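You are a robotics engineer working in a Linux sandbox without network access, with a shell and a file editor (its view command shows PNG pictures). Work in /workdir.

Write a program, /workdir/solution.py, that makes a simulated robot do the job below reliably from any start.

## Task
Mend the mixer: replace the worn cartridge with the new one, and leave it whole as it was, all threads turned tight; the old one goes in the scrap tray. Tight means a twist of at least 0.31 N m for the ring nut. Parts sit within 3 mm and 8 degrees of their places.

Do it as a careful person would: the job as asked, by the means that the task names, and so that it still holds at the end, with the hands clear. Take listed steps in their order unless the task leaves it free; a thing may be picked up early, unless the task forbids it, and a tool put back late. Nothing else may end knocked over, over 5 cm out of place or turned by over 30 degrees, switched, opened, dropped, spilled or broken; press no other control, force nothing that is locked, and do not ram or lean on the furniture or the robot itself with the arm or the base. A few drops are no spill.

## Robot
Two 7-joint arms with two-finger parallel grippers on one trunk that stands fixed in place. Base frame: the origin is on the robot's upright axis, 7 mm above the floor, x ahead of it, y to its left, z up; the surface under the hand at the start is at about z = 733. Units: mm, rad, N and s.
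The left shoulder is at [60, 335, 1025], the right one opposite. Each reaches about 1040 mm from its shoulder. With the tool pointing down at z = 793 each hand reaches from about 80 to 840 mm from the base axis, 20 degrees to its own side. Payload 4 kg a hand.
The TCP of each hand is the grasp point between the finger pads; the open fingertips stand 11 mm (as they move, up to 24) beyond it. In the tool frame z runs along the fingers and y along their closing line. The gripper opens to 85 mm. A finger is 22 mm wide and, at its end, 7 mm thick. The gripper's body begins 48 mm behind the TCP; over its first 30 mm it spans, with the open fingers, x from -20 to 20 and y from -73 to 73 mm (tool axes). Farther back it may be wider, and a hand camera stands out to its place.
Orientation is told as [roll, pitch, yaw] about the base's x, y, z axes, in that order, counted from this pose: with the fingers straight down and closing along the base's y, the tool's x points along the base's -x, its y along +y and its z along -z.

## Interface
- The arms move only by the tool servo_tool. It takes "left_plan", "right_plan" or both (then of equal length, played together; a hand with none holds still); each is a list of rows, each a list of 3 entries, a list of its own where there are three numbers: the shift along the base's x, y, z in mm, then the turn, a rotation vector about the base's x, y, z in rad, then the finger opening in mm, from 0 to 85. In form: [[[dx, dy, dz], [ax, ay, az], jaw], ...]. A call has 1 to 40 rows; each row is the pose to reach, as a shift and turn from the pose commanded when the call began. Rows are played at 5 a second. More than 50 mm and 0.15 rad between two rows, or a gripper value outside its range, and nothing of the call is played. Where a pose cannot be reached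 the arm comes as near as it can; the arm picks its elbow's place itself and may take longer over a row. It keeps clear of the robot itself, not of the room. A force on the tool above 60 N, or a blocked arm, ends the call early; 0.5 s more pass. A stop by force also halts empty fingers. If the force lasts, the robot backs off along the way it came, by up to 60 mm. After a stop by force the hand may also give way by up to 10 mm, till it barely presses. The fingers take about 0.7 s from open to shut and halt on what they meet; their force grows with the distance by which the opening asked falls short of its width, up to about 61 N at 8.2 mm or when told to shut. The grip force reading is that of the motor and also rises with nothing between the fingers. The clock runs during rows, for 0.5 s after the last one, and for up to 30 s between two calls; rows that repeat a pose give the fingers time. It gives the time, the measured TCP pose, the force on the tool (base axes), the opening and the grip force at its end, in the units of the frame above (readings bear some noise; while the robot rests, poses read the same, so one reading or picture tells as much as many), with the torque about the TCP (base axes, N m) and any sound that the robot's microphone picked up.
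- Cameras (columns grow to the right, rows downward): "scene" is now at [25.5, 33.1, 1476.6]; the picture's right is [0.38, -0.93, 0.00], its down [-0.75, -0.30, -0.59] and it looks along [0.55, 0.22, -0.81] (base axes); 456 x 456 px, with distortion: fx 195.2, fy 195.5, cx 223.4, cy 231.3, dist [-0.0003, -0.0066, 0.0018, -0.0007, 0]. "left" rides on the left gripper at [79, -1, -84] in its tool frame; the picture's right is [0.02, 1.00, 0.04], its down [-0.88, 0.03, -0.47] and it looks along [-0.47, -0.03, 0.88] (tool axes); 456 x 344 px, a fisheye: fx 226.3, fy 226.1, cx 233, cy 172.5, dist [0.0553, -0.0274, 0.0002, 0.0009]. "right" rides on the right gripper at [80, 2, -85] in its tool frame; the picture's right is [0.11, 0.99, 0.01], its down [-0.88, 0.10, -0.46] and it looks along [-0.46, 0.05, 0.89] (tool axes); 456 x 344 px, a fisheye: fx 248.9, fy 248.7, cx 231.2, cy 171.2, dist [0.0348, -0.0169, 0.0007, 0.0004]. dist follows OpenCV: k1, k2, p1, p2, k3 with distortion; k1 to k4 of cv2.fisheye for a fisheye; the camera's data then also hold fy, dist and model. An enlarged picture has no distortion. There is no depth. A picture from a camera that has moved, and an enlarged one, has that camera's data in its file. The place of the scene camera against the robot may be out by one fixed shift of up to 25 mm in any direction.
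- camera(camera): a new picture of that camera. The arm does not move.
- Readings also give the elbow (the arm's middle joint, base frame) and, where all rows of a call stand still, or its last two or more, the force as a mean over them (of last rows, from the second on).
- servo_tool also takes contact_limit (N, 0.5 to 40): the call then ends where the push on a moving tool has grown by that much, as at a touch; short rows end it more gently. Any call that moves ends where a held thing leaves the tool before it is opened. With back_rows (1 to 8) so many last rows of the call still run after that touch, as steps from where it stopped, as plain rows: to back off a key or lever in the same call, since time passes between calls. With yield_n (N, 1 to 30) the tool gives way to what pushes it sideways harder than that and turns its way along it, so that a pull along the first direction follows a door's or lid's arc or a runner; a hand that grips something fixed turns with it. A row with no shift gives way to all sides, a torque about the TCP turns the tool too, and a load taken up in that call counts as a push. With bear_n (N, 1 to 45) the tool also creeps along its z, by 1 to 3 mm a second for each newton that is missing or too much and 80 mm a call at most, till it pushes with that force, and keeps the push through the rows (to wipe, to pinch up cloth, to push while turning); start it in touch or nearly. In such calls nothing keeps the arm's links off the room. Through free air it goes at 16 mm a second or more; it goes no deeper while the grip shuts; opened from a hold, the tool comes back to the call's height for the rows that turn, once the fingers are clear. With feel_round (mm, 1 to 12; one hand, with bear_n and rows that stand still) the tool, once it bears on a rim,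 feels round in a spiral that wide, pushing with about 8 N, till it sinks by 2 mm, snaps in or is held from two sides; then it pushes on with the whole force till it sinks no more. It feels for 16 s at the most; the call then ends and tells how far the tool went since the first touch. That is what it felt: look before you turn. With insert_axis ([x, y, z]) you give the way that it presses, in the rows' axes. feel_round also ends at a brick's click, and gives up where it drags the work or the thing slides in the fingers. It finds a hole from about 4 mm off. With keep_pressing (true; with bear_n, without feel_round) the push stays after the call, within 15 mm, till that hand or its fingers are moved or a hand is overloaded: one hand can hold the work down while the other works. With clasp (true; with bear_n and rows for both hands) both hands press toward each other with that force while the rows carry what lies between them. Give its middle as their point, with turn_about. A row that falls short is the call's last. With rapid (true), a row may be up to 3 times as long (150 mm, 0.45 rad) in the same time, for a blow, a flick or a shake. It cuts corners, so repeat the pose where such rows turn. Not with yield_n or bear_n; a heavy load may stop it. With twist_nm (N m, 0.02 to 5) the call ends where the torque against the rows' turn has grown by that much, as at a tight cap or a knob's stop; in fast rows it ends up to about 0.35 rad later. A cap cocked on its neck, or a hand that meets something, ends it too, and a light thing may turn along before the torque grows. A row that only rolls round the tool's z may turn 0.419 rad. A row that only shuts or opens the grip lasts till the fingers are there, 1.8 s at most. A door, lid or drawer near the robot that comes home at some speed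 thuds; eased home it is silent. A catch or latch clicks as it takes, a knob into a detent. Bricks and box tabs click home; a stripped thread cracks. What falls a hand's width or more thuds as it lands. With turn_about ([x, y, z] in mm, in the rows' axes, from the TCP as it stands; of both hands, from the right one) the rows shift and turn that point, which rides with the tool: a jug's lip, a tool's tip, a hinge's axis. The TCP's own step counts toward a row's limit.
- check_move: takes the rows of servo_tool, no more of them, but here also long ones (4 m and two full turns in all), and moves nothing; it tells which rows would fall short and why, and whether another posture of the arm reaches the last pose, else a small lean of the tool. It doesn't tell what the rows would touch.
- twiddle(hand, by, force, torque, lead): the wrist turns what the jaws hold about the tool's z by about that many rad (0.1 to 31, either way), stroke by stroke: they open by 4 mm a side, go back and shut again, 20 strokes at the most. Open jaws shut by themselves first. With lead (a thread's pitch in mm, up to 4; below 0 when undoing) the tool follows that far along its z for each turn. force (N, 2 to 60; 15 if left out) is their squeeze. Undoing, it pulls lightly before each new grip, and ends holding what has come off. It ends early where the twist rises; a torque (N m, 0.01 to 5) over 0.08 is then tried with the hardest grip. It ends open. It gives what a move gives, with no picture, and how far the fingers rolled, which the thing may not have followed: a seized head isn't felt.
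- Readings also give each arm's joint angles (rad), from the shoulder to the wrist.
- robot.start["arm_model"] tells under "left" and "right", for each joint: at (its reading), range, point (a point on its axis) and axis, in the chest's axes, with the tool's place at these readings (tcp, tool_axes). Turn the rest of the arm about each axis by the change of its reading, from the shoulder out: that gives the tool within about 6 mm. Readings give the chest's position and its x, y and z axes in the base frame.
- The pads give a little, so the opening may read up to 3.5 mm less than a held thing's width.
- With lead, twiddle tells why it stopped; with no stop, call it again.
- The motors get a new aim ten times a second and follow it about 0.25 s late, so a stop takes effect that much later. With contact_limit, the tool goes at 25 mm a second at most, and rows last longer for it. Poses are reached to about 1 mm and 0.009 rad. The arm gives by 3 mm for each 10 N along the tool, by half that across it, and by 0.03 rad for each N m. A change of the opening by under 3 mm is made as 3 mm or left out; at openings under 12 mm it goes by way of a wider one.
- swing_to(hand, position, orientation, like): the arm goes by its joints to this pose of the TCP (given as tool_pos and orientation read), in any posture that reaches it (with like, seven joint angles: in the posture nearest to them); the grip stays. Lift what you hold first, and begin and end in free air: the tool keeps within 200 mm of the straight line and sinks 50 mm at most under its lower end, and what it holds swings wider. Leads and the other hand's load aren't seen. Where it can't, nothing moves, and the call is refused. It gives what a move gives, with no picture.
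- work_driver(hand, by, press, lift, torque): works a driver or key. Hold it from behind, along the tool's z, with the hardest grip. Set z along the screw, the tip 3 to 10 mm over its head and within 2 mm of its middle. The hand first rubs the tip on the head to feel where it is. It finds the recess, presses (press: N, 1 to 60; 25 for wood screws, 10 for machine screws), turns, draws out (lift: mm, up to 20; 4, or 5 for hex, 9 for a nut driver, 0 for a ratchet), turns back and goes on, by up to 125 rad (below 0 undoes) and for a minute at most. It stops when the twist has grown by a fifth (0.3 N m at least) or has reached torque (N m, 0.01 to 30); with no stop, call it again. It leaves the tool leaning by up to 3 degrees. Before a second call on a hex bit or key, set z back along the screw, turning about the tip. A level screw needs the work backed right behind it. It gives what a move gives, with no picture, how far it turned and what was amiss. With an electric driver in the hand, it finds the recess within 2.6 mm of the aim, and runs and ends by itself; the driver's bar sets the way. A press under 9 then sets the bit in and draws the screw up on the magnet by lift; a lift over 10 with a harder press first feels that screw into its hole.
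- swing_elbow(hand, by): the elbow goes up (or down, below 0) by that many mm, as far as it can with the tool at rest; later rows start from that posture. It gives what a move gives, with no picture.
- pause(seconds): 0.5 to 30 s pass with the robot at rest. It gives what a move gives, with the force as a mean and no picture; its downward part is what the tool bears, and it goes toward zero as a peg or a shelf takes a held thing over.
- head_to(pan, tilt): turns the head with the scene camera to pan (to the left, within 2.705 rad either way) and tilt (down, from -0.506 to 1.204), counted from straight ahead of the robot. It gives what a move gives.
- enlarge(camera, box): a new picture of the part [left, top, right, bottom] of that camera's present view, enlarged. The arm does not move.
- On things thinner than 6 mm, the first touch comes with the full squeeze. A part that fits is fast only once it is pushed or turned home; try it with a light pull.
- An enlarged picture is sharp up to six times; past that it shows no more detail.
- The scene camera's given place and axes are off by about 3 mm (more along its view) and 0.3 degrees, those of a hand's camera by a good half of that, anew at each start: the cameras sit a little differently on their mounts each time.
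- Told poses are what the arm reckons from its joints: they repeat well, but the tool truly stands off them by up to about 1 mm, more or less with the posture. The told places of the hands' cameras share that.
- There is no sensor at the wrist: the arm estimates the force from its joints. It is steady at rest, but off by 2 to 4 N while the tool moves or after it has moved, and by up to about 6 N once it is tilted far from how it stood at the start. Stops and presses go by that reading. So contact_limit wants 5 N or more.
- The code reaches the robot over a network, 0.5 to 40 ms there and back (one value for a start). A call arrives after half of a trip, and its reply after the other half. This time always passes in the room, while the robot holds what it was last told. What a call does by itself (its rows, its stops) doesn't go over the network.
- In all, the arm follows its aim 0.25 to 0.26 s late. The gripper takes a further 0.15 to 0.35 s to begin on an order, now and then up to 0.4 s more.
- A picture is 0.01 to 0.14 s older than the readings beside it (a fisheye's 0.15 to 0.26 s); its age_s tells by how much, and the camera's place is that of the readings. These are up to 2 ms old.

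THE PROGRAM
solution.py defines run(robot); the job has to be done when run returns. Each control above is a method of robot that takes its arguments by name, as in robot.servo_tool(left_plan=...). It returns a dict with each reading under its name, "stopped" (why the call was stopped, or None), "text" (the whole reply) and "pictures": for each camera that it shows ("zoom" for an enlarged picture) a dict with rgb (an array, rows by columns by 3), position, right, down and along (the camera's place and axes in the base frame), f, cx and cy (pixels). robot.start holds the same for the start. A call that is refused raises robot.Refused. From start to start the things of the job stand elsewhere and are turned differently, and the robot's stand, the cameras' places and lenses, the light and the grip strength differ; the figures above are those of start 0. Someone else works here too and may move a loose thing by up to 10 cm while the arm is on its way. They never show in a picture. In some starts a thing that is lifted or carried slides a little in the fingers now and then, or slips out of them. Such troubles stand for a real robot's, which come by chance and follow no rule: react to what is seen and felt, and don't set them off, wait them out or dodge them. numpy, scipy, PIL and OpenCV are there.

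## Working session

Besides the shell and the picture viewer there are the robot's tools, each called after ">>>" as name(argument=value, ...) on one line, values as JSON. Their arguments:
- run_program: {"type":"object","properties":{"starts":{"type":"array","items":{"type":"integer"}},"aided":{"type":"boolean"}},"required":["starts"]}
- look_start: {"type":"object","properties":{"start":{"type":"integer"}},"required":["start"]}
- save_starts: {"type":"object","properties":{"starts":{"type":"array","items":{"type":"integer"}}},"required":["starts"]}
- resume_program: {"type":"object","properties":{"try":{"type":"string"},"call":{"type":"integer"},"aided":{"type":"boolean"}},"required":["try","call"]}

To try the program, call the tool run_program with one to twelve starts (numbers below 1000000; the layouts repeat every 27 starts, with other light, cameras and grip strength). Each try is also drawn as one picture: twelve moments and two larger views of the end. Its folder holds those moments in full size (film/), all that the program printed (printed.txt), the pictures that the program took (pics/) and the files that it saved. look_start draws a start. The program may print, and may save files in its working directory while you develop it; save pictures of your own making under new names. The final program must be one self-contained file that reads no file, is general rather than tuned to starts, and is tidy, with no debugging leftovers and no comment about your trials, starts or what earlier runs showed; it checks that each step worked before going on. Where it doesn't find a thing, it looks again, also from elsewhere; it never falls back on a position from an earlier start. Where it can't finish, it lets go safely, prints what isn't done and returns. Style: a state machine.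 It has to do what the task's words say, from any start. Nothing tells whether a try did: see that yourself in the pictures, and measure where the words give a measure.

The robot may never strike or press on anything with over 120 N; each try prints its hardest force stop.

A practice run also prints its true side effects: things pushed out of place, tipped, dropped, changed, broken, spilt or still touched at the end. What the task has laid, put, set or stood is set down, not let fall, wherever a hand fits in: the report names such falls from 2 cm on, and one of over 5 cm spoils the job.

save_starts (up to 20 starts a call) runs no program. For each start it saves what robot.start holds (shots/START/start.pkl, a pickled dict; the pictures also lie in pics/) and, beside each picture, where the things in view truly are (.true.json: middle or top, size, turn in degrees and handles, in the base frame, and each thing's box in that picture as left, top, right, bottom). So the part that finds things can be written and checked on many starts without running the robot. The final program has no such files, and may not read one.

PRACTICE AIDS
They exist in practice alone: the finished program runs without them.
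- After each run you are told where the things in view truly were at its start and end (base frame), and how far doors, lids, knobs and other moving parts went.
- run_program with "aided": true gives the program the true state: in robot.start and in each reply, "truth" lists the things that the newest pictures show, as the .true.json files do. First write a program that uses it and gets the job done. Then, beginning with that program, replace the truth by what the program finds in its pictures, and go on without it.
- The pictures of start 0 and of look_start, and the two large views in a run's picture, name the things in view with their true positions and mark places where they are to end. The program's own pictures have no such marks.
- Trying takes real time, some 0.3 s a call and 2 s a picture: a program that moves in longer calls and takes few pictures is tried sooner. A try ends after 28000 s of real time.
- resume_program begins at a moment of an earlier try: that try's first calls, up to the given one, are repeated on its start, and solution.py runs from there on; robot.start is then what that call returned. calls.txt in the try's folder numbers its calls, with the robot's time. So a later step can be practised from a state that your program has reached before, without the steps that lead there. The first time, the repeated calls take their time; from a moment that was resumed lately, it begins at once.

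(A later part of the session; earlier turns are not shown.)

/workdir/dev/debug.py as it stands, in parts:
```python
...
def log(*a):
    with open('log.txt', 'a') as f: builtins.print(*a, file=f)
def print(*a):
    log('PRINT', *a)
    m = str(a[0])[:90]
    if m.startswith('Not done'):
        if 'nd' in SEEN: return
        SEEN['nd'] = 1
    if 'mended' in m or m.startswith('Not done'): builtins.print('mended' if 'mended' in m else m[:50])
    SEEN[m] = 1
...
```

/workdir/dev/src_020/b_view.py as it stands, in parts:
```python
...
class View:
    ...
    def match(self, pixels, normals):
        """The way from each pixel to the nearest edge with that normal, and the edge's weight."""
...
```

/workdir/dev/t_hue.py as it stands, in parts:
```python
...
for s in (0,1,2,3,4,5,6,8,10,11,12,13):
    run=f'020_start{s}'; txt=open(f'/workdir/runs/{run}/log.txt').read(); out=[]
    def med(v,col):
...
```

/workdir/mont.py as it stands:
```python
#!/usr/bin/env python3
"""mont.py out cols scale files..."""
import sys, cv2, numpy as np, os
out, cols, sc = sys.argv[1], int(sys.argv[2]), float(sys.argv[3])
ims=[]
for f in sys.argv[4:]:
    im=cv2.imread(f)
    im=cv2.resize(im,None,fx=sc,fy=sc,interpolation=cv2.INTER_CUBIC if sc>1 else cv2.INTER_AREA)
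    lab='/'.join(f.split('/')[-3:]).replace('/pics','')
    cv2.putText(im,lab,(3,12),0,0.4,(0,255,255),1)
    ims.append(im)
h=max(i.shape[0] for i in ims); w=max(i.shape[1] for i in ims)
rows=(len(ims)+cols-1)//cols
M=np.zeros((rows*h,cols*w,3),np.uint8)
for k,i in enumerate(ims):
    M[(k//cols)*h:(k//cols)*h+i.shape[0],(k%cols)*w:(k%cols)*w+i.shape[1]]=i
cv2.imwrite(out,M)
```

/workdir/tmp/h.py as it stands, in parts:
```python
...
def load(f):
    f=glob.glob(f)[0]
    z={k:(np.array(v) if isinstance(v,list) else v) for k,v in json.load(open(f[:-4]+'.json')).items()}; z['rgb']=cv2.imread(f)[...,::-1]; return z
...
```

```bash
cd /workdir && python - <<'E'
import pickle,numpy as np
s=pickle.load(open('shots/1/start.pkl','rb'))
print([k for k in s]); print(s['arm_model']); print(s['chest position'],s['chest axes'])
E
sed -n '/#376 /,/#388 /p' runs/026_start33/log.txt | grep -v "fit \|enlarge\|camera" | grep -v "      T [^n]" | sed 's/servo //; s/ F .* gap/ gap/' | cut -c1-180; python mont.py tmp/a.png 4 0.75 shots/{1,2,3,4,5,6,7,8}/pics/*scene.png
```

```text
['stopped', 'text', 'time_s', 'left_tool_pos', 'left_orientation', 'left_wrist_force', 'left_torque', 'left_finger_gap', 'left_grip_force', 'left_joint angles', 'left_elbow', 'right_tool_pos', 'right_orientation', 'right_wrist_force', 'right_torque', 'right_finger_gap', 'right_grip_force', 'right_joint angles', 'right_elbow', 'chest position', 'chest axes', 'head pan, tilt', 'pictures', 'arm_model']
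{'left': {'at': [0.02234, 0.2131, -0.47229, 1.28683, 0.09634, 1.66382, 2.66442], 'range': [[-3.05433, 3.05433], [-2.19911, 2.19911], [-3.05433, 3.05433], [0.03491, 2.53073], [-3.05433, 3.05433], [-2.04204, 2.04204], [-3.05433, 3.05433]], 'point': [[60.0, 330.0, -128.4], [60.1, 335.4, 0.0], [104.7, 340.8, 205.6], [146.2, 334.2, 411.9], [327.7, 233.4, 431.9], [421.4, 184.9, 441.8], [421.3, 184.7, 274.3]], 'axis': [[0.0, 0.0, -1.0], [0.0223, 0.9998, 0.0], [0.2114, -0.0047, 0.9774], [0.4643, 0.8804, -0.0962], [0.8849, -0.4564, 0.0931], [0.4585, 0.8887, -0.0004], [0.0001, -0.0005, -1.0]], 'slides': [False, False, False, False, False, False, False], 'tcp': [421.3, 184.6, 132.3], 'tool_axes': [[-1.0, -0.0008, -0.0001], [-0.0008, 1.0, -0.0005], [0.0001, -0.0005, -1.0]]}, 'right': {'at': [-0.08482, 0.25517, -0.65397, 1.37602, 0.15551, 1.55998, 2.58448], 'range': [[-3.05433, 3.05433], [-2.19911, 2.19911], [-3.05433, 3.05433], [0.03491, 2.53073], [-3.05433, 3.05433], [-2.04204, 2.04204], [-3.05433, 3.05433]], 'point': [[60.0, -330.0, -128.4], [59.5, -335.4, 0.0], [111.9, -346.2, 203.6], [161.5, -345.3, 408.1], [335.4, -230.2, 407.2], [425.3, -174.2, 406.2], [425.5, -174.1, 238.7]], 'axis': [[0.0, 0.0, 1.0], [0.0847, 0.9964, 0.0], [-0.2515, 0.0214, -0.9676], [-0.5194, 0.8406, 0.1536], [-0.8499, -0.5268, 0.0093], [-0.5269, 0.85, -0.0012], [-0.002, 0.0003, 1.0]], 'slides': [False, False, False, False, False, False, False], 'tcp': [425.8, -174.1, 96.7], 'tool_axes': [[-1.0, 0.0022, -0.002], [0.0022, 1.0, -0.0002], [0.002, -0.0003, -1.0]]}}
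[-0.0, 0.0, 1024.6] [[1.0, 0.0, 0.0], [0.0, 1.0, 0.0], [0.0, 0.0, 1.0]]
== choose new cartridge call 376 t 704.7 cpu 141 size 1.0141 level 734.2
== hand_over new cartridge call 376 t 704.7 cpu 141 size 1.0141 level 734.2
 #377 l t708.3 13x[0.0 0.0 293.9|0.00 0.00 0.00|0]  -> 387.0 122.5 1109.3 | -0.002 0.004 0.679 gap 36.5 q -0.3 0.4 -1.2 1.4 0.4 1.6 1.5  
      T new cartridge [370.0, 109.0, 1090.0] 129.0 90 [1071.0, 1110.0]
 #378 swing l t711.6   -> 457.4 475.3 1092.8 | -0.003 0.002 1.768 gap 0.0 q -0.5 0.3 -0.2 1.4 0.0 1.5 1.7 STOP stopped (left hand): the held thing left the tool; the comma {'heard'
      T new cartridge [418.0, 680.0, 518.0] -147.0 90 [500.0, 535.0]
 #379 r t712.5 2x[0.0 0.0 0.0|0.00 0.00 0.00|85]  -> 436.9 -536.1 1099.1 | 0.000 0.000 0.941 gap 85.3 q -0.5 0.3 -0.0 1.4 0.0 1.5 -1.7  {'heard': 'thud, thud'}
      T new cartridge [747.0, 519.0, 10.0] -78.0 90 [-14.0, 35.0]
 #380 swing r t721.2   -> 480.1 -140.2 1053.9 | -1.569 -0.005 -3.140 gap 85.3 q -0.4 0.8 -0.2 1.9 -1.3 1.6 1.1  
      T new cartridge [740.0, 548.0, 11.0] -77.0 90 [-13.0, 36.0]
 #381 swing l t724.2   -> 478.2 47.8 1073.1 | -0.002 0.068 1.574 gap 0.0 q 0.3 0.5 -0.4 1.2 0.1 1.5 0.9  
 #382 r t725.1 2x[0.0 0.0 0.0|0.00 0.00 0.00|85]  -> 480.1 -140.2 1054.0 | -1.569 -0.005 -3.140 gap 85.3 q -0.4 0.8 -0.2 1.9 -1.3 1.6 1.1  
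 #383 r t727.1 7x[0.2 -140.0 0.3|0.00 0.00 0.00|85]  -> 480.1 -279.9 1054.6 | -1.569 -0.005 -3.142 gap 85.3 q -0.6 0.8 -0.1 1.7 -1.1 1.8 1.0  
 #384 r t728.6 5x[0.0 0.0 55.1|0.00 0.00 0.00|85]  -> 480.3 -279.7 1109.9 | -1.569 -0.005 -3.140 gap 85.3 q -0.7 0.7 -0.2 1.7 -1.1 1.8 0.8  
 #385 swing r t736.6   -> 437.0 -536.2 1100.1 | 0.000 -0.003 0.941 gap 85.3 q -0.5 0.3 0.0 1.4 -0.0 1.5 -1.7  
 #386 swing l t739.8   -> 437.2 536.2 1100.1 | -0.005 0.000 1.941 gap 0.0 q -0.5 0.3 -0.0 1.4 0.0 1.5 1.7  
PRINT Setback in HAND_OVER: the new cartridge slipped out of the fingers
== recover new cartridge call 386 t 739.8 cpu 141 size 1.0141 level 734.2
 #387 l t741.5 2x[0.0 0.0 0.0|0.00 0.00 0.00|50]  -> 437.3 536.0 1100.0 | -0.005 -0.002 1.941 gap 49.6 q -0.5 0.3 -0.0 1.4 0.0 1.5 1.7  
== find new cartridge call 387 t 741.5 cpu 141 size 1.0141 level 734.2
 #389 l t745.9 19x[-1.9 7.2 0.0|-0.01 0.00 1.69|85]  -> 435.4 543.2 1100.3 | 0.007 0.002 -2.658 gap 85.3 q -0.3 0.3 0.2 1.4 -0.1 1.5 0.1  
 #390 l t750.2 19x[-2.0 7.3 -0.1|-0.00 0.00 1.69|85]  -> 433.1 550.9 1100.0 | 0.002 -0.004 -0.962 gap 85.3 q -0.1 0.3 0.6 1.4 -0.2 1.5 -1.5  
 #391 l t751.6 4x[0.1 -0.1 -25.8|0.00 0.00 -0.00|85]  -> 433.2 550.3 1073.8 | 0.002 -0.003 -0.963 gap 85.3 q -0.1 0.3 0.6 1.4 -0.2 1.4 -1.5  
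 #394 l t753.5 6x[66.7 9.5 0.2|0.00 0.00 -0.05|85]  -> 500.2 560.4 1074.3 | -0.003 0.004 -1.017 gap 85.3 q -0.2 0.5 0.6 1.2 -0.2 1.5 -1.4  
 #397 l t755.8 8x[156.0 -16.0 0.0|-0.00 -0.00 -0.14|85]  -> 656.5 543.7 1073.9 | 0.002 0.002 -1.153 gap 85.3 q -0.3 0.9 0.5 0.3 -0.4 1.9 -1.6  
 #400 l t759.1 13x[-156.3 -264.0 0.1|-0.00 0.00 -0.46|85]  -> 499.7 279.9 1074.2 | 0.002 0.002 -1.616 gap 85.3 q 0.4 0.3 0.4 1.4 -0.1 1.4 -1.5  
 #403 l t761.6 9x[191.7 0.7 0.0|-0.00 0.00 0.04|85]  -> 691.5 280.9 1074.4 | -0.002 -0.005 -1.583 gap 85.3 q 0.1 0.9 0.3 0.3 -0.3 1.9 -1.6  
 #406 l t765.3 15x[-191.5 -280.8 0.0|0.00 -0.00 -0.56|85]  -> 500.3 -0.6 1074.5 | 0.003 -0.002 -2.142 gap 85.3 q 0.8 0.6 0.2 1.0 -0.1 1.6 -1.6  
 #409 l t767.4 7x[122.8 40.0 0.0|0.00 0.00 0.17|85]  -> 623.0 40.1 1074.2 | -0.005 0.002 -1.979 gap 85.3 q 0.5 0.9 0.3 0.3 -0.2 2.0 -1.6  
 #411 swing l t770.9   -> 437.3 536.6 1100.2 | 0.000 -0.005 -0.940 gap 85.3 q -0.5 0.3 0.0 1.4 -0.0 1.5 -1.7  
 #413 r t775.9 22x[31.5 128.1 0.0|-0.00 -0.00 1.98|85]  -> 468.7 -407.5 1100.2 | 0.000 0.003 2.918 gap 85.3 q -0.5 0.3 -0.4 1.4 0.1 1.5 -0.1  
 #414 r t780.9 22x[31.4 127.8 -0.1|-0.00 0.00 1.98|85]  -> 500.5 -280.2 1099.7 | -0.002 0.002 -1.391 gap 85.3 q -0.4 0.4 -0.8 1.3 0.3 1.6 1.4  
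 #415 r t782.2 4x[-0.2 0.1 -25.7|-0.00 -0.00 0.00|85]  -> 499.8 -280.1 1074.2 | -0.002 0.002 -1.382 gap 85.3 q -0.4 0.4 -0.8 1.4 0.3 1.5 1.4  
 #418 r t784.7 9x[191.7 -0.6 0.0|-0.00 -0.00 -0.04|85]  -> 691.5 -280.8 1074.2 | 0.000 -0.003 -1.424 gap 85.3 q 0.0 1.0 -0.6 0.3 0.5 1.9 1.6  
 #421 r t788.4 15x[-191.5 -279.3 0.0|0.00 -0.00 -0.56|85]  -> 499.7 -560.5 1074.6 | 0.007 0.002 -1.974 gap 85.3 q -0.8 0.5 -0.6 1.2 0.3 1.5 1.4  
 #422 r t789.3 2x[0.1 0.2 -0.2|0.00 0.00 -0.00|85]  -> 500.1 -560.1 1073.8 | -0.004 0.002 -1.982 gap 85.3 q -0.8 0.5 -0.6 1.2 0.3 1.5 1.4  
 #425 r t791.6 8x[156.1 15.8 0.2|-0.00 -0.00 0.14|85]  -> 656.2 -543.8 1074.0 | -0.002 -0.003 -1.852 gap 85.3 q -0.4 1.0 -0.5 0.3 0.5 1.9 1.6  
PRINT Setback in FIND: the new cartridge is not found
== recover new cartridge call 426 t 791.6 cpu 142 size 1.0141 level 734.2
 #427 r t792.7 2x[0.0 0.0 0.0|0.00 0.00 0.00|85]  -> 656.0 -544.0 1074.3 | -0.002 -0.003 -1.852 gap 85.3 q -0.4 1.0 -0.5 0.3 0.5 1.9 1.6  
== find new cartridge call 427 t 792.7 cpu 142 size 1.0141 level 734.2
 #429 r t796.5 16x[-12.2 220.4 0.0|0.00 -0.00 -1.38|85]  -> 643.9 -323.5 1074.4 | 0.002 0.002 3.060 gap 85.3 q -0.1 0.7 -0.4 0.7 0.3 1.7 -0.2  
 #430 r t800.2 16x[-12.0 220.3 -0.1|0.00 0.00 -1.38|85]  -> 631.8 -103.3 1074.5 | 0.000 0.002 1.683 gap 85.3 q 0.4 0.8 -0.1 0.5 0.1 1.8 -1.9  
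 #431 r t802.3 8x[0.1 0.0 -159.8|0.00 0.00 -0.00|85]  -> 632.2 -103.4 914.5 | 0.000 0.002 1.683 gap 85.3 q 0.3 0.8 -0.1 1.0 0.1 1.3 -1.9  
 #434 r t805.1 8x[0.0 0.0 159.7|0.00 0.00 0.00|85]  -> 632.1 -103.3 1074.1 | 0.000 0.002 1.683 gap 85.3 q 0.4 0.8 -0.1 0.5 0.1 1.8 -1.9  
 #435 r t809.6 20x[-0.1 0.0 0.1|0.00 0.00 1.74|85]  -> 632.5 -103.6 1073.8 | 0.005 -0.002 -2.862 gap 85.3 q 0.3 0.9 -0.4 0.5 0.3 1.8 -0.2  
 #436 r t814.1 20x[-0.3 0.2 0.2|0.00 0.00 1.74|85]  -> 632.2 -103.2 1074.6 | -0.002 -0.004 -1.124 gap 85.3 q 0.3 0.9 -0.6 0.5 0.5 1.8 1.5  
 #439 r t816.0 6x[-9.1 63.5 0.0|0.00 0.00 0.10|85]  -> 622.5 -39.4 1073.8 | -0.004 0.000 -1.025 gap 85.3 q 0.4 1.0 -0.6 0.3 0.5 1.9 1.6  
 #442 r t818.1 7x[-122.7 39.6 0.1|0.00 -0.00 0.17|85]  -> 499.8 -0.3 1074.6 | 0.002 0.002 -0.855 gap 85.3 q 0.3 0.7 -0.7 0.9 0.4 1.7 1.4  
 #445 r t821.8 15x[191.6 -280.5 0.0|-0.00 0.00 -0.57|85]  -> 691.6 -280.0 1074.2 | -0.002 0.000 -1.421 gap 85.3 q 0.0 1.0 -0.5 0.3 0.4 1.9 1.6  
 #448 r t824.4 9x[-191.5 0.3 0.0|0.00 -0.00 0.03|85]  -> 499.8 -280.3 1074.4 | 0.005 0.002 -1.391 gap 85.3 q -0.3 0.4 -0.7 1.4 0.2 1.5 1.4  
 #450 swing r t827.0   -> 437.6 -536.4 1100.3 | 0.000 0.002 -1.939 gap 85.3 q -0.5 0.3 0.0 1.4 -0.0 1.5 1.7  
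 #452 l t830.5 15x[238.9 -254.7 0.0|0.00 0.00 -0.64|85]  -> 675.9 281.0 1099.9 | 0.000 0.005 -1.578 gap 85.3 q 0.1 0.9 -0.1 0.3 0.1 2.0 -1.7  
 #453 l t831.9 4x[15.5 -0.8 -25.8|-0.00 0.00 0.00|85]  -> 691.7 281.1 1074.2 | 0.000 0.005 -1.578 gap 85.3 q 0.1 0.9 -0.1 0.3 0.1 1.9 -1.7  
 #456 l t834.4 9x[-191.6 -0.9 0.0|-0.00 0.00 -0.04|85]  -> 499.7 279.8 1074.4 | -0.002 -0.002 -1.613 gap 85.3 q -0.0 0.3 -0.2 1.4 0.1 1.4 -1.7  
 #458 swing l t836.5   -> 437.3 536.5 1100.5 | 0.002 -0.003 -0.939 gap 85.3 q -0.5 0.3 0.1 1.4 -0.0 1.5 -1.7  
 #460 r t838.9 9x[204.0 -2.6 0.0|-0.00 0.00 0.09|85]  -> 641.2 -538.9 1099.8 | -0.002 0.000 -1.852 gap 85.3 q -0.3 0.9 -0.0 0.3 0.0 2.0 1.6  
 #461 r t840.2 4x[14.8 -5.3 -25.8|-0.00 -0.00 0.00|85]  -> 656.3 -544.4 1074.2 | -0.002 0.000 -1.843 gap 85.3 q -0.3 0.9 -0.0 0.3 0.0 1.9 1.6  
 #464 r t842.5 8x[-156.2 -15.7 0.0|-0.00 -0.00 -0.14|85]  -> 499.5 -559.4 1074.3 | 0.005 0.000 -1.983 gap 85.3 q -0.5 0.4 -0.0 1.2 0.0 1.5 1.6  
 #466 swing r t843.8   -> 436.5 -536.2 1100.3 | 0.005 -0.002 -1.944 gap 85.3 q -0.5 0.3 -0.0 1.4 0.0 1.5 1.7  
 #468 l t846.2 9x[204.2 2.5 0.0|0.00 0.00 -0.22|85]  -> 641.9 538.9 1100.4 | -0.003 0.002 -1.157 gap 85.3 q -0.3 0.9 0.0 0.3 -0.0 2.0 -1.6  
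 #469 l t847.5 4x[14.5 5.3 -26.2|-0.00 -0.00 0.00|85]  -> 656.2 543.6 1073.7 | -0.005 0.002 -1.157 gap 85.3 q -0.3 0.9 0.0 0.3 -0.0 1.9 -1.6  
 #472 l t848.6 2x[-0.7 -0.2 0.3|0.00 0.00 0.00|85]  -> 655.3 543.7 1074.4 | -0.003 0.002 -1.157 gap 85.3 q -0.3 0.9 0.0 0.3 -0.0 1.9 -1.6  
 #473 l t850.7 8x[-155.4 16.3 -0.1|-0.00 -0.00 0.14|85]  -> 500.0 560.2 1073.5 | 0.007 0.000 -1.023 gap 85.3 q -0.5 0.4 0.0 1.2 0.0 1.5 -1.6  
PRINT Setback in FIND: the new cartridge is not found
== recover new cartridge call 474 t 850.7 cpu 144 size 1.0141 level 734.2
 #475 l t851.8 2x[0.0 0.0 0.0|0.00 0.00 0.00|85]  -> 500.3 560.2 1073.4 | 0.007 0.002 -1.023 gap 85.3 q -0.5 0.4 0.0 1.2 0.0 1.5 -1.6  
== find new cartridge call 475 t 851.8 cpu 144 size 1.0141 level 734.2
 #476 swing l t853.1   -> 437.2 536.1 1100.3 | -0.002 0.003 -0.946 gap 85.3 q -0.5 0.3 0.0 1.4 -0.0 1.5 -1.7  
 #478 r t856.7 15x[97.8 216.6 0.0|0.01 0.00 -1.33|85]  -> 535.3 -319.5 1099.7 | -0.002 -0.004 3.016 gap 85.3 q 0.1 0.4 0.1 1.2 -0.0 1.6 -0.1  
 #479 r t860.4 16x[97.3 216.5 0.3|-0.00 -0.00 -1.33|85]  -> 632.7 -103.0 1100.4 | -0.004 0.007 1.684 gap 85.3 q 0.4 0.9 0.3 0.3 -0.2 1.9 -1.8  
 #480 r t862.8 9x[-0.3 -0.0 -186.5|0.00 0.00 -0.00|85]  -> 631.9 -102.9 913.8 | -0.002 -0.002 1.684 gap 85.3 q 0.5 0.8 0.3 1.0 -0.2 1.3 -1.7  
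 #483 r t865.5 8x[0.0 0.0 160.4|0.00 0.00 0.00|85]  -> 632.1 -103.3 1073.9 | -0.003 -0.002 1.684 gap 85.3 q 0.5 0.8 0.3 0.5 -0.2 1.8 -1.8  
 #484 r t866.8 4x[0.0 0.1 0.2|-0.00 0.00 0.19|85]  -> 631.9 -102.8 1073.7 | -0.002 -0.002 1.871 gap 85.3 q 0.4 0.8 0.3 0.5 -0.2 1.8 -1.6  
 #487 r t868.5 5x[-8.9 63.2 0.3|-0.00 0.00 0.10|85]  -> 623.0 -39.8 1074.6 | 0.003 0.005 1.979 gap 85.3 q 0.5 0.9 0.3 0.3 -0.2 1.9 -1.6  
 #490 r t869.6 2x[-0.5 -0.3 0.0|0.00 0.00 0.00|85]  -> 622.9 -39.7 1074.7 | 0.002 0.005 1.979 gap 85.3 q 0.5 0.9 0.3 0.3 -0.2 1.9 -1.6  
 #491 r t871.5 7x[-122.7 39.9 -0.1|0.00 0.00 0.17|85]  -> 500.1 -0.3 1074.8 | -0.003 -0.002 2.140 gap 85.3 q 0.8 0.6 0.2 1.0 -0.1 1.6 -1.6  
 #494 r t875.2 15x[191.3 -280.5 0.0|-0.00 0.00 -0.56|85]  -> 691.2 -281.1 1074.4 | 0.000 0.000 1.576 gap 85.3 q 0.1 0.9 0.4 0.3 -0.3 1.9 -1.6  
 #497 r t877.7 9x[-191.3 0.9 0.0|0.00 0.00 0.04|85]  -> 500.1 -279.7 1074.7 | 0.002 0.002 1.616 gap 85.3 q 0.4 0.3 0.4 1.4 -0.1 1.4 -1.5  
 #499 swing r t880.8   -> 437.5 -536.2 1100.4 | 0.002 -0.004 0.942 gap 85.3 q -0.5 0.3 0.0 1.4 -0.0 1.5 -1.7  
 #501 l t885.8 22x[119.5 -127.1 0.0|-0.00 -0.00 -1.96|85]  -> 557.2 409.2 1100.4 | -0.001 -0.002 -2.896 gap 85.3 q -0.3 0.5 -0.4 1.1 0.2 1.6 -0.2  
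 #502 l t890.7 22x[119.2 -127.2 -0.0|-0.00 -0.00 -1.96|85]  -> 676.3 281.9 1099.7 | 0.004 -0.005 1.424 gap 85.3 q 0.0 0.9 -0.6 0.3 0.5 2.0 1.6  
 #503 l t892.0 4x[15.4 -1.2 -25.8|-0.00 -0.00 -0.00|85]  -> 691.5 280.5 1074.4 | 0.003 -0.005 1.426 gap 85.3 q 0.0 1.0 -0.6 0.2 0.5 2.0 1.6  
 #506 l t894.5 9x[-191.5 -0.6 0.0|-0.00 -0.00 -0.04|85]  -> 499.8 280.1 1073.7 | -0.004 0.002 1.384 gap 85.3 q -0.4 0.4 -0.8 1.4 0.3 1.5 1.4  
 #508 swing l t897.6   -> 437.4 536.6 1100.0 | 0.000 0.002 1.946 gap 85.3 q -0.5 0.3 -0.0 1.4 0.0 1.5 1.7  
 #510 r t900.0 9x[204.0 -2.8 0.0|-0.00 0.00 0.21|85]  -> 641.2 -538.5 1099.7 | -0.005 0.007 1.154 gap 85.3 q -0.3 0.9 0.0 0.3 -0.0 1.9 -1.6  
 #511 r t901.3 4x[14.8 -5.5 -25.8|0.00 0.00 0.00|85]  -> 655.9 -544.5 1074.1 | 0.002 0.002 1.154 gap 85.3 q -0.3 0.9 0.0 0.3 -0.0 1.9 -1.6  
 #514 r t903.6 8x[-156.0 -15.6 0.1|0.00 -0.00 -0.14|85]  -> 499.9 -559.8 1074.2 | 0.000 0.000 1.021 gap 85.3 q -0.5 0.4 0.0 1.2 -0.0 1.5 -1.6  
 #516 swing r t904.9   -> 437.2 -536.5 1100.5 | -0.004 0.000 0.942 gap 85.3 q -0.5 0.3 0.0 1.4 -0.0 1.5 -1.7  
 #518 l t907.2 9x[204.4 2.5 0.0|0.00 0.00 -0.10|85]  -> 641.7 538.9 1099.9 | 0.002 -0.003 1.839 gap 85.3 q -0.3 0.9 -0.0 0.3 0.0 2.0 1.6  
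 #519 l t908.6 4x[14.4 5.3 -25.7|-0.00 -0.00 0.00|85]  -> 656.3 544.0 1074.1 | 0.002 -0.003 1.841 gap 85.3 q -0.3 0.9 -0.0 0.3 0.0 1.9 1.6  
 #522 l t910.9 8x[-156.2 15.9 0.1|-0.00 -0.00 0.14|85]  -> 499.7 560.0 1074.0 | -0.002 0.000 1.979 gap 85.3 q -0.5 0.4 0.0 1.2 -0.0 1.5 1.7  
PRINT Setback in FIND: the new cartridge is not found
== recover new cartridge call 523 t 910.9 cpu 146 size 1.0141 level 734.2
 #524 l t911.9 2x[0.0 0.0 0.0|0.00 0.00 0.00|85]  -> 500.0 559.9 1073.9 | -0.002 0.000 1.979 gap 85.3 q -0.5 0.4 0.0 1.2 -0.0 1.5 1.7  
== find new cartridge call 524 t 911.9 cpu 146 size 1.0141 level 734.2
 #525 swing l t913.1   -> 437.3 536.1 1100.2 | -0.005 0.000 1.946 gap 85.3 q -0.5 0.3 0.0 1.4 -0.0 1.5 1.7  
 #527 r t917.7 20x[194.7 433.5 0.0|0.00 0.00 0.74|85]  -> 632.0 -102.6 1100.4 | 0.007 0.004 1.682 gap 85.3 q 0.4 0.9 -0.2 0.3 0.2 2.0 -1.9  
 #528 r t920.0 9x[-0.1 -0.2 -186.3|0.00 -0.00 0.00|85]  -> 631.7 -102.9 913.7 | 0.005 -0.003 1.682 gap 85.3 q 0.3 0.9 -0.2 1.0 0.2 1.3 -1.9  
 #531 r t922.7 8x[0.0 0.0 160.3|0.00 0.00 0.00|85]  -> 631.7 -103.2 1074.0 | 0.000 -0.004 1.682 gap 85.3 q 0.3 0.8 -0.2 0.5 0.1 1.8 -1.9  
 #532 r t924.0 4x[0.1 0.1 0.1|-0.00 -0.00 0.20|85]  -> 632.4 -102.5 1074.2 | -0.005 0.000 1.880 gap 85.3 q 0.3 0.8 -0.2 0.5 0.2 1.8 -1.7  
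 #535 r t925.7 5x[-9.1 63.0 0.0|-0.00 0.00 0.10|85]  -> 622.6 -39.8 1073.7 | 0.003 0.000 1.972 gap 85.3 q 0.4 0.9 -0.2 0.3 0.2 1.9 -1.7  
 #538 r t927.8 7x[-122.8 39.7 0.3|0.00 -0.00 0.17|85]  -> 499.6 -0.2 1074.5 | -0.004 0.003 2.147 gap 85.3 q 0.5 0.6 -0.3 0.9 0.2 1.6 -1.7  
 #541 r t931.5 15x[191.7 -280.6 0.0|0.00 0.00 -0.57|85]  -> 691.2 -280.7 1073.9 | 0.004 -0.002 1.576 gap 85.3 q 0.1 0.9 -0.1 0.3 0.1 1.9 -1.7  
 #544 r t934.0 9x[-191.3 0.7 0.1|-0.00 -0.00 0.04|85]  -> 500.2 -280.3 1074.2 | 0.000 0.003 1.615 gap 85.3 q -0.0 0.3 -0.2 1.4 0.1 1.4 -1.7  
 #546 swing r t936.2   -> 437.5 -536.6 1100.3 | 0.000 0.002 0.941 gap 85.3 q -0.5 0.3 0.0 1.4 -0.0 1.5 -1.7  
 #548 l t939.7 15x[238.9 -254.2 0.0|-0.00 0.01 -0.52|85]  -> 676.3 281.6 1100.1 | 0.009 0.000 1.421 gap 85.3 q 0.1 0.9 -0.1 0.2 0.1 2.0 1.6  
 #549 l t941.1 4x[15.3 -1.1 -25.9|-0.00 -0.00 0.00|85]  -> 691.2 280.9 1074.1 | 0.000 0.002 1.421 gap 85.3 q 0.1 0.9 -0.1 0.3 0.1 1.9 1.6  
 #552 l t943.6 9x[-191.4 -0.8 0.1|0.00 -0.00 -0.03|85]  -> 500.1 280.3 1073.9 | 0.000 -0.003 1.381 gap 85.3 q -0.0 0.3 -0.2 1.4 0.1 1.4 1.6  
 #554 swing l t945.8   -> 436.8 536.4 1100.3 | 0.000 0.003 1.942 gap 85.3 q -0.5 0.3 0.0 1.4 -0.0 1.5 1.7  
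 #556 r t948.2 9x[204.1 -2.4 0.0|0.00 -0.00 0.21|85]  -> 641.5 -538.6 1099.7 | 0.002 -0.002 1.152 gap 85.3 q -0.3 0.9 0.0 0.3 -0.0 2.0 -1.6  
 #557 r t949.5 4x[14.6 -5.4 -25.8|-0.00 -0.00 0.00|85]  -> 655.6 -543.5 1074.4 | 0.002 -0.003 1.152 gap 85.3 q -0.3 0.9 0.0 0.3 -0.0 1.9 -1.6  
 #560 r t951.8 8x[-155.9 -16.1 0.0|-0.00 -0.00 -0.14|85]  -> 500.0 -560.4 1073.7 | -0.003 -0.004 1.021 gap 85.3 q -0.5 0.4 0.0 1.2 -0.0 1.5 -1.6  
 #562 swing r t953.2   -> 437.7 -535.9 1100.0 | -0.005 0.002 0.942 gap 85.3 q -0.5 0.3 0.0 1.4 -0.0 1.5 -1.7  
 #564 l t955.6 9x[204.8 2.6 0.0|0.00 0.00 -0.10|85]  -> 642.7 538.7 1100.0 | 0.002 -0.002 1.841 gap 85.3 q -0.3 0.9 0.0 0.3 -0.0 2.0 1.6  
 #565 l t957.0 4x[14.0 5.4 -25.9|-0.00 -0.00 0.00|85]  -> 656.2 543.6 1074.0 | 0.004 -0.002 1.841 gap 85.3 q -0.3 0.9 0.0 0.3 -0.0 1.9 1.6  
 #568 l t958.1 2x[-0.5 -0.2 0.1|0.00 0.00 0.00|85]  -> 656.2 543.7 1074.4 | 0.002 -0.002 1.841 gap 85.3 q -0.3 0.9 0.0 0.3 -0.0 1.9 1.6  
 #569 l t960.2 8x[-155.9 16.3 -0.1|-0.00 -0.00 0.14|85]  -> 499.2 560.2 1074.2 | -0.005 -0.002 1.986 gap 85.3 q -0.5 0.4 0.0 1.2 -0.0 1.5 1.6  
PRINT Setback in FIND: the new cartridge is not found
== recover new cartridge call 570 t 960.2 cpu 147 size 1.0141 level 734.2
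 #571 l t961.3 2x[0.0 0.0 0.0|0.00 0.00 0.00|85]  -> 499.6 560.1 1074.0 | -0.003 -0.002 1.986 gap 85.3 q -0.5 0.4 0.0 1.2 -0.0 1.5 1.6  
== find new cartridge call 571 t 961.3 cpu 147 size 1.0141 level 734.2
 #572 swing l t962.4   -> 437.2 535.7 1100.7 | -0.004 0.004 1.946 gap 85.3 q -0.5 0.3 -0.0 1.4 -0.0 1.5 1.7  
 #574 r t967.0 20x[194.3 433.0 0.0|0.00 0.00 0.74|85]  -> 631.3 -103.0 1099.6 | 0.005 0.000 1.679 gap 85.3 q 0.3 0.9 -0.2 0.3 0.1 2.0 -1.9  
 #575 r t969.3 9x[0.4 0.1 -185.8|0.00 -0.00 0.00|85]  -> 631.8 -103.1 913.8 | 0.005 0.000 1.679 gap 85.3 q 0.3 0.9 -0.2 1.0 0.2 1.3 -1.9  
 #578 r t972.1 8x[0.0 0.0 160.3|0.00 0.00 0.00|85]  -> 631.8 -103.3 1074.5 | 0.004 -0.002 1.688 gap 85.3 q 0.3 0.8 -0.2 0.5 0.1 1.8 -1.9  
 #579 r t976.7 20x[0.1 0.2 -0.1|0.00 -0.00 1.74|85]  -> 632.3 -103.1 1074.3 | -0.002 -0.004 -2.862 gap 85.3 q 0.3 0.9 -0.4 0.5 0.3 1.8 -0.2  
 #580 r t981.2 20x[-0.1 0.1 -0.0|0.00 -0.00 1.74|85]  -> 632.1 -102.4 1074.3 | 0.004 -0.002 -1.122 gap 85.3 q 0.2 0.9 -0.7 0.5 0.5 1.8 1.5  
 #583 r t982.9 5x[-9.0 63.0 0.0|-0.00 0.00 0.10|85]  -> 622.5 -39.7 1074.0 | -0.003 -0.002 -1.026 gap 85.3 q 0.4 1.0 -0.6 0.3 0.6 2.0 1.5  
 #586 r t985.1 7x[-122.8 39.7 0.1|0.00 -0.00 0.17|85]  -> 499.8 0.3 1074.4 | -0.002 0.002 -0.853 gap 85.3 q 0.3 0.7 -0.8 0.9 0.5 1.7 1.4  
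 #589 r t988.8 15x[191.6 -280.8 0.0|-0.00 -0.00 -0.57|85]  -> 691.9 -280.9 1073.9 | 0.000 0.005 -1.420 gap 85.3 q 0.0 1.0 -0.6 0.3 0.5 1.9 1.6  
 #592 r t991.3 9x[-191.7 0.8 0.1|-0.00 -0.00 0.03|85]  -> 500.2 -280.2 1074.3 | 0.002 0.000 -1.393 gap 85.3 q -0.4 0.4 -0.8 1.4 0.3 1.5 1.4  
 #594 swing r t994.2   -> 437.4 -536.6 1100.2 | 0.003 0.004 -1.941 gap 85.3 q -0.5 0.3 0.0 1.4 -0.0 1.5 1.7  
 #596 l t997.9 16x[119.3 -126.9 0.0|-0.00 0.01 1.38|85]  -> 556.5 408.7 1100.1 | 0.004 -0.006 -2.965 gap 85.3 q -0.1 0.5 0.2 1.1 -0.1 1.6 0.0  
 #597 l t1001.7 16x[119.3 -126.9 0.3|0.00 -0.00 1.38|85]  -> 675.7 282.0 1100.0 | 0.002 0.003 -1.583 gap 85.3 q 0.1 0.9 0.4 0.3 -0.3 2.0 -1.6  
 #598 l t1003.0 4x[15.8 -1.3 -26.1|-0.00 0.00 0.00|85]  -> 691.3 280.6 1074.2 | 0.002 -0.005 -1.574 gap 85.3 q 0.1 0.9 0.4 0.3 -0.3 1.9 -1.6  
 #601 l t1005.5 9x[-191.4 -0.6 0.0|0.00 0.00 -0.04|85]  -> 500.5 280.3 1074.5 | -0.002 -0.004 -1.613 gap 85.3 q 0.4 0.3 0.4 1.4 -0.1 1.5 -1.5  
 #603 swing l t1008.6   -> 437.3 536.7 1100.2 | 0.000 -0.005 -0.946 gap 85.3 q -0.5 0.3 0.0 1.4 -0.0 1.5 -1.7  
 #605 r t1011.0 9x[204.2 -2.4 0.0|-0.00 0.00 0.10|85]  -> 642.0 -538.3 1099.4 | -0.005 -0.005 -1.846 gap 85.3 q -0.3 0.9 -0.0 0.3 0.0 2.0 1.6  
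 #606 r t1012.4 4x[14.3 -5.6 -25.6|0.00 -0.00 0.00|85]  -> 655.7 -544.2 1073.8 | -0.005 -0.005 -1.846 gap 85.3 q -0.3 0.9 -0.0 0.3 0.0 1.9 1.6  
 #609 r t1013.5 2x[-0.5 0.2 0.2|0.00 0.00 0.00|85]  -> 655.7 -544.1 1074.6 | -0.004 -0.005 -1.846 gap 85.3 q -0.3 0.9 -0.0 0.3 0.0 1.9 1.6  
 #610 r t1015.6 8x[-155.6 -15.9 -0.2|0.00 -0.00 -0.14|85]  -> 499.8 -559.6 1074.1 | 0.004 0.002 -1.981 gap 85.3 q -0.5 0.4 -0.0 1.2 0.0 1.5 1.6  
 #612 swing r t1016.9   -> 437.3 -536.3 1100.4 | 0.000 0.000 -1.939 gap 85.3 q -0.5 0.3 -0.0 1.4 0.0 1.5 1.7  
 #614 l t1019.2 9x[204.3 2.3 0.0|0.00 0.00 -0.21|85]  -> 641.5 538.4 1100.1 | 0.000 0.004 -1.147 gap 85.3 q -0.3 0.9 0.0 0.3 -0.0 2.0 -1.6  
 #615 l t1020.6 4x[14.6 5.5 -25.9|-0.00 -0.00 -0.00|85]  -> 655.8 544.2 1073.6 | 0.002 0.003 -1.155 gap 85.3 q -0.3 0.9 0.0 0.3 -0.0 1.9 -1.6  
 #618 l t1022.9 8x[-156.0 15.8 0.3|-0.00 0.00 0.14|85]  -> 500.0 559.7 1073.9 | 0.002 0.002 -1.014 gap 85.3 q -0.5 0.4 0.0 1.2 -0.0 1.5 -1.6  
PRINT Setback in FIND: the new cartridge is not found
== give_up new cartridge call 619 t 1022.9 cpu 149 size 1.0141 level 734.2
== withdraw new cartridge call 619 t 1022.9 cpu 149 size 1.0141 level 734.2
 #620 swing l t1024.2   -> 436.7 536.2 1100.6 | 0.005 0.002 -0.946 gap 85.3 q -0.5 0.3 0.0 1.4 -0.0 1.5 -1.7  
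PRINT Not done: putting the new cartridge on the mixer (now not found).
PRINT Not done: putting the ring nut on the mixer (now on the table).
PRINT Not done: putting the dome cover on the mixer (now on the table).
PRINT Not done: putting the stop ring on the mixer (now on the table).
PRINT Not done: putting the lever on the mixer (now on the table).
real 971.0347697734833 cpu 149.455915053
```

View /workdir/tmp/a.png

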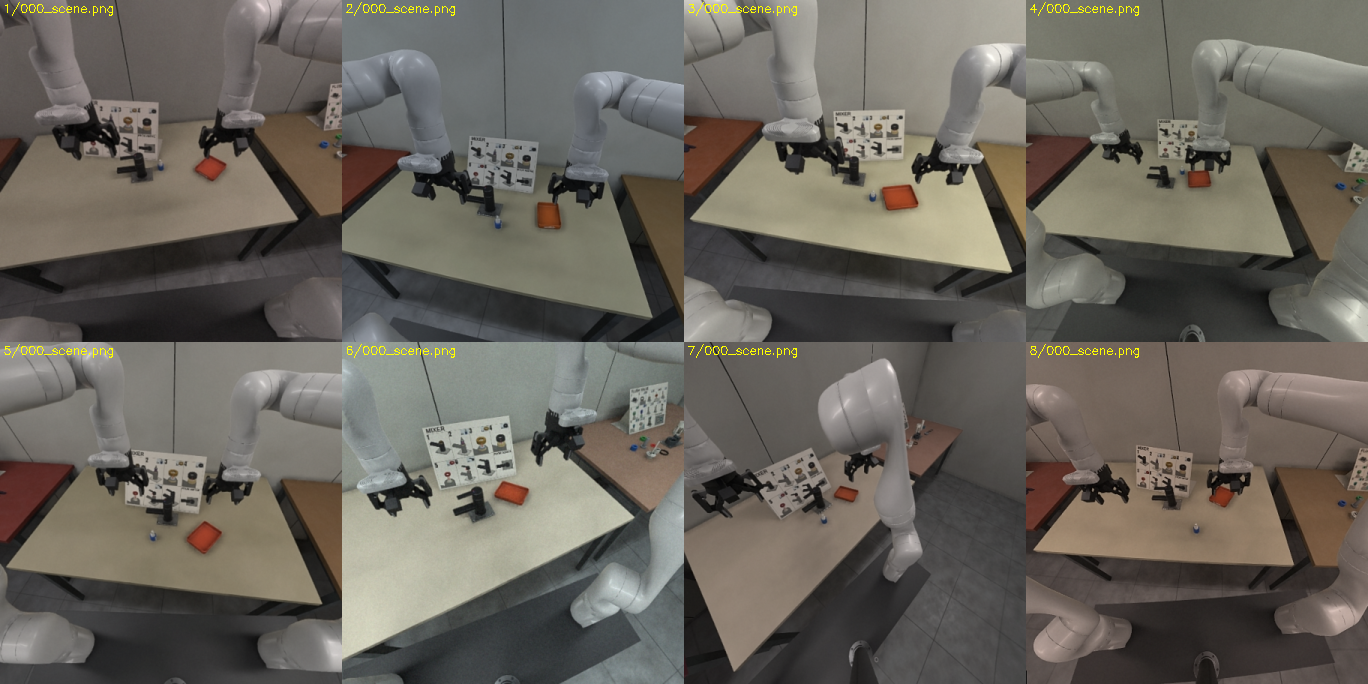

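```bash
cd /workdir && cat > seg.py <<'E'
import sys,re
# seg.py run from to [part-initials for truth]
run,a,b=sys.argv[1],int(sys.argv[2]),int(sys.argv[3]); T=sys.argv[4] if len(sys.argv)>4 else None; n=0
for l in open(f'/workdir/runs/{run}/log.txt'):
    m=re.match(r' #(\d+)',l)
    if m: n=int(m.group(1))
    if not a<=n<=b or re.match(r' #\d+ (enlarge|camera)',l) and 'E' not in sys.argv: continue
    if l.startswith('      T') and not (T and T in l): continue
    l=re.sub(r"\{'stops so far': '\d+'\}|servo | cpu .*|stopped in |\(\w+ hand\)",'',l.rstrip()); l=re.sub(r' +',' ',l).replace('-0.00 ','0 ').replace('0.00 ','0 ')
    if 'Q' not in sys.argv: l=re.sub(r' q( -?\d\.\d){7}','',l)
    print(l[:175])
E
python seg.py 026_start29 198 221 "T new"; echo; python seg.py 026_start29 318 326 "T ring"; python mont.py tmp/a.png 4 0.8 $(ls runs/026_start29/fit_2[01]*.jpg | head -4) $(ls runs/026_start29/fit_3[12]*.jpg | tail -4)
```

```text
 #198 l t337.5 3x[0.1 0.1 -13.7|0 0 -0.00|40] {'contact_limit': 10} -> 596.6 192.1 836.2 | 0.000 -0.003 1.259 F -0.2 1.1 1.0 Tz 0.1 gap 39.5
 fit see_part sup 0.60 d [-1.15 -0.09 -0.94] deg [0. 0. 0.] at [594.92 192.23 745.27] yaw -108.0
 fit see_part sup 0.62 d [-0.04 0.08 -0.16] deg [0. 0. 0.5] at [594.88 192.31 745.1 ] yaw -108.1
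 #200 l t340.5 3x[0.0 0.0 -5.0|0 0 0.00|40] -> 596.4 192.0 831.2 | 0.000 -0.003 1.259 F -0.2 1.5 0.3 Tz -0.06 gap 39.5
 #201 l t342.0 5x[0.0 0.3 -22.5|0 0 -0.00|40] {'contact_limit': 10} -> 596.2 192.8 808.9 | -0.001 0.005 1.258 F 0.4 2.5 -0.3 Tz -0.04 gap 39.5
 fit see_part sup 0.52 d [0.17 0.54 0.69] deg [0. 0. 0.] at [595.05 192.86 745.79] yaw -108.1
 fit see_part sup 0.57 d [-0.09 0.01 0.04] deg [0. 0. 0.22] at [594.96 192.87 745.83] yaw -108.0
 #203 l t345.4 2x[0.0 0.0 0.0|0 0 0.00|0] -> 596.2 192.8 809.0 | -0.003 0.005 1.258 F 0.3 2.3 -0.1 Tz -0.05 gap 23.2
 T new cartridge [595.0, 191.0, 784.0] -109.0 0 [747.0, 821.0]
== lift new cartridge call 203 t 345.4
 #204 l t346.6 8x[0.0 0.0 46.0|0 0 0.00|0] -> 596.2 192.3 834.5 | -0.003 0.005 1.258 F -0.7 2.3 -0.3 Tz -0.15 gap 8.8 STOP row 5 : the held thing left the tool;
 T new cartridge [596.0, 192.0, 790.0] -107.0 0 [753.0, 826.0]
 #205 swing l t348.9 -> 596.2 192.6 834.4 | -0.001 0.005 1.258 F 1.4 0.6 0.9 Tz -0.07 gap 8.8
 T new cartridge [596.0, 193.0, 789.0] -107.0 0 [753.0, 826.0]
 #206 l t350.2 4x[0.3 0.2 20.3|0.01 0 -0.00|0] -> 596.8 192.5 854.9 | -0.003 0.005 1.258 F -0.9 2.0 -1.1 Tz -0.02 gap 8.8
 T new cartridge [597.0, 193.0, 810.0] -107.0 0 [774.0, 847.0]
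 fit see_held sup 0.23 d [-1.86 -0.25 -2.27] deg [-0.02 4.22 5.44] at [594.54 187.58 789.87] yaw -102.5
 fit see_held sup 0.27 d [ -3.06 -0.74 -12.21] deg [ -0.42 -24.81 2.25] at [600.74 205.74 783.41] yaw -105.8
PRINT Setback in LIFT: the new cartridge is not seen in the fingers
== recover new cartridge call 207 t 350.2
 #208 l t352.2 5x[0.0 0.0 46.0|0 0 0.00|0] -> 596.1 192.8 900.7 | 0.000 -0.002 1.257 F 1.3 1.0 -1.4 Tz -0.09 gap 8.8
 T new cartridge [596.0, 194.0, 856.0] -107.0 0 [819.0, 893.0]
== choose new cartridge call 208 t 352.2
== fit new cartridge call 208 t 352.2
 #210 l t353.8 5x[0.0 0.0 39.0|0 0 0.00|0] -> 596.4 192.7 939.9 | 0.000 -0.004 1.257 F 0.7 2.1 -1.3 Tz -0.16 gap 8.8
 T new cartridge [596.0, 193.0, 895.0] -107.0 0 [859.0, 932.0]
 #211 l t355.7 7x[99.1 66.7 -0.1|0 -0.01 0.28|0] -> 695.2 258.9 939.5 | -0.011 -0.004 1.543 F 0.7 3.2 -0.4 Tz -0.07 gap 8.8
 T new cartridge [695.0, 259.0, 895.0] -91.0 1 [858.0, 931.0]
 #212 l t356.9 3x[0.2 0.2 -11.9|0 0 -0.00|0] -> 695.1 258.1 927.6 | 0.002 -0.004 1.541 F -2.3 -0.4 -0.9 Tz -0.06 gap 8.8
 T new cartridge [694.0, 259.0, 883.0] -91.0 1 [846.0, 919.0]
 fit see_held sup 0.25 d [-3.08 0.07 -3.91] deg [-0.08 3.66 4.84] at [693.67 252.53 860.87] yaw -86.9
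 fit see_held sup 0.38 d [ -3.01 -0.25 -11.43] deg [-0.27 -2.63 3.45] at [694.08 257.12 853.29] yaw -88.3
PRINT Setback in FIT: the new cartridge is not seen in the fingers
== recover new cartridge call 213 t 356.9
 #214 l t358.8 5x[0.0 0.0 46.0|0 0 0.00|0] -> 696.1 259.8 974.5 | -0.005 -0.009 1.543 F 0.3 3.7 0.1 Tz -0.09 gap 8.8
 T new cartridge [696.0, 261.0, 930.0] -91.0 1 [893.0, 966.0]
== choose new cartridge call 214 t 358.8
== fit new cartridge call 214 t 358.8
 T new cartridge [696.0, 260.0, 929.0] -91.0 1 [893.0, 966.0]
 #216 l t359.8 2x[0.2 0.6 0.0|0 0 -0.00|0] -> 695.9 259.6 973.7 | -0.005 -0.009 1.543 F 0.1 4.0 0.6 Tz -0.07 gap 8.8
 T new cartridge [696.0, 260.0, 929.0] -91.0 1 [892.0, 965.0]
 #217 l t361.3 5x[-0.2 -0.1 -45.9|0 0 -0.00|0] -> 694.7 258.2 925.9 | -0.004 0.000 1.534 F -1.7 -0.1 -0.9 Tz -0.04 gap 8.8
 T new cartridge [694.0, 259.0, 881.0] -92.0 0 [844.0, 918.0]
 fit see_held sup 0.30 d [-2.8 -0.24 -3.71] deg [-0.07 -1.07 3.79] at [693.92 256.04 859.27] yaw -88.4
 fit see_held sup 0.39 d [ -2.25 -0.42 -11.77] deg [-0.23 -2.75 2.85] at [694.29 257.75 851.24] yaw -89.3
PRINT Setback in FIT: the new cartridge is not seen in the fingers
== recover new cartridge call 218 t 361.3
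 #219 l t363.2 5x[0.0 0.0 46.0|0 0 0.00|0] -> 695.7 259.4 973.7 | -0.009 -0.007 1.536 F -0.1 2.9 -1.8 Tz -0.12 gap 8.8
 T new cartridge [695.0, 260.0, 929.0] -92.0 0 [892.0, 966.0]
== park new cartridge call 219 t 363.2
 T new cartridge [695.0, 260.0, 929.0] -92.0 0 [892.0, 965.0]
 #221 l t365.3 7x[-113.6 -78.6 0.0|0.01 0 0.00|0] -> 582.0 181.2 973.9 | -0.014 -0.010 1.536 F 2.1 1.5 -1.9 Tz -0.09 gap 0.0 STOP row 7 : the held thing left the tool; {'heard
 T new cartridge [586.0, 234.0, 766.0] 0.0 91 [744.0, 787.0]
PRINT Setback in PARK: row 7 : the held thing left the tool; the commanded pose is now the measured one
== recover new cartridge call 221 t 365.3

 #318 l t560.0 4x[-0.0 0.1 -16.6|0 0 -0.00|63] {'contact_limit': 10} -> 481.4 179.9 800.6 | 0.000 -0.002 -2.537 F 1.3 2.6 0.5 Tz -0.05 gap 62.8 
 fit see_part sup 0.81 d [ 0.06 -0.86 -0.62] deg [0. 0. 0.] at [481.06 179. 744.9 ] yaw 34.6
 #320 l t561.4 3x[0.0 0.0 -5.0|0 0 0.00|63] -> 480.9 180.1 795.4 | 0.000 -0.002 -2.537 F 0.2 1.9 0.6 Tz -0.12 gap 62.8 
 #321 l t563.1 6x[0.1 -0.1 -26.7|0 0 -0.00|63] {'contact_limit': 10} -> 481.2 179.5 768.6 | 0.000 -0.002 -2.537 F 0.8 1.6 1.2 Tz 0.0 gap 62.8 
 fit see_part sup 0.83 d [-0.27 0.74 1.1 ] deg [0. 0. 0.] at [480.78 179.74 746. ] yaw 34.6
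 #323 l t565.6 2x[0.0 0.0 0.0|0 0 0.00|0] -> 481.5 180.0 769.7 | 0.002 0.000 -2.537 F 0.5 1.3 4.2 Tz -0.04 gap 46.8 
 T ring nut [481.0, 180.0, 754.0] -2.0 0 [747.0, 761.0]
== lift ring nut call 323 t 565.6
 #324 l t567.5 9x[0.0 0.0 53.0|0 0 0.00|0] -> 481.9 179.6 811.9 | 0.005 0.002 -2.538 F 0.0 2.8 -1.4 Tz -0.07 gap 0.5 STOP row 8 : the held thing left the tool; 
 T ring nut [478.0, 183.0, 754.0] -3.0 0 [747.0, 761.0]
PRINT Setback in LIFT: the ring nut slipped out of the fingers
== recover ring nut call 324 t 567.5
 #325 l t569.2 2x[0.0 0.0 0.0|0 0 0.00|63] -> 482.0 179.9 811.7 | 0.005 0.002 -2.538 F 0.0 2.8 -1.4 Tz -0.09 gap 62.8 
 #326 l t571.0 6x[0.0 0.0 53.0|0 0 0.00|63] -> 481.9 180.0 865.1 | 0.005 0.002 -2.538 F 1.8 0.9 -1.3 Tz -0.04 gap 62.8 
== find ring nut call 326 t 571.0
```

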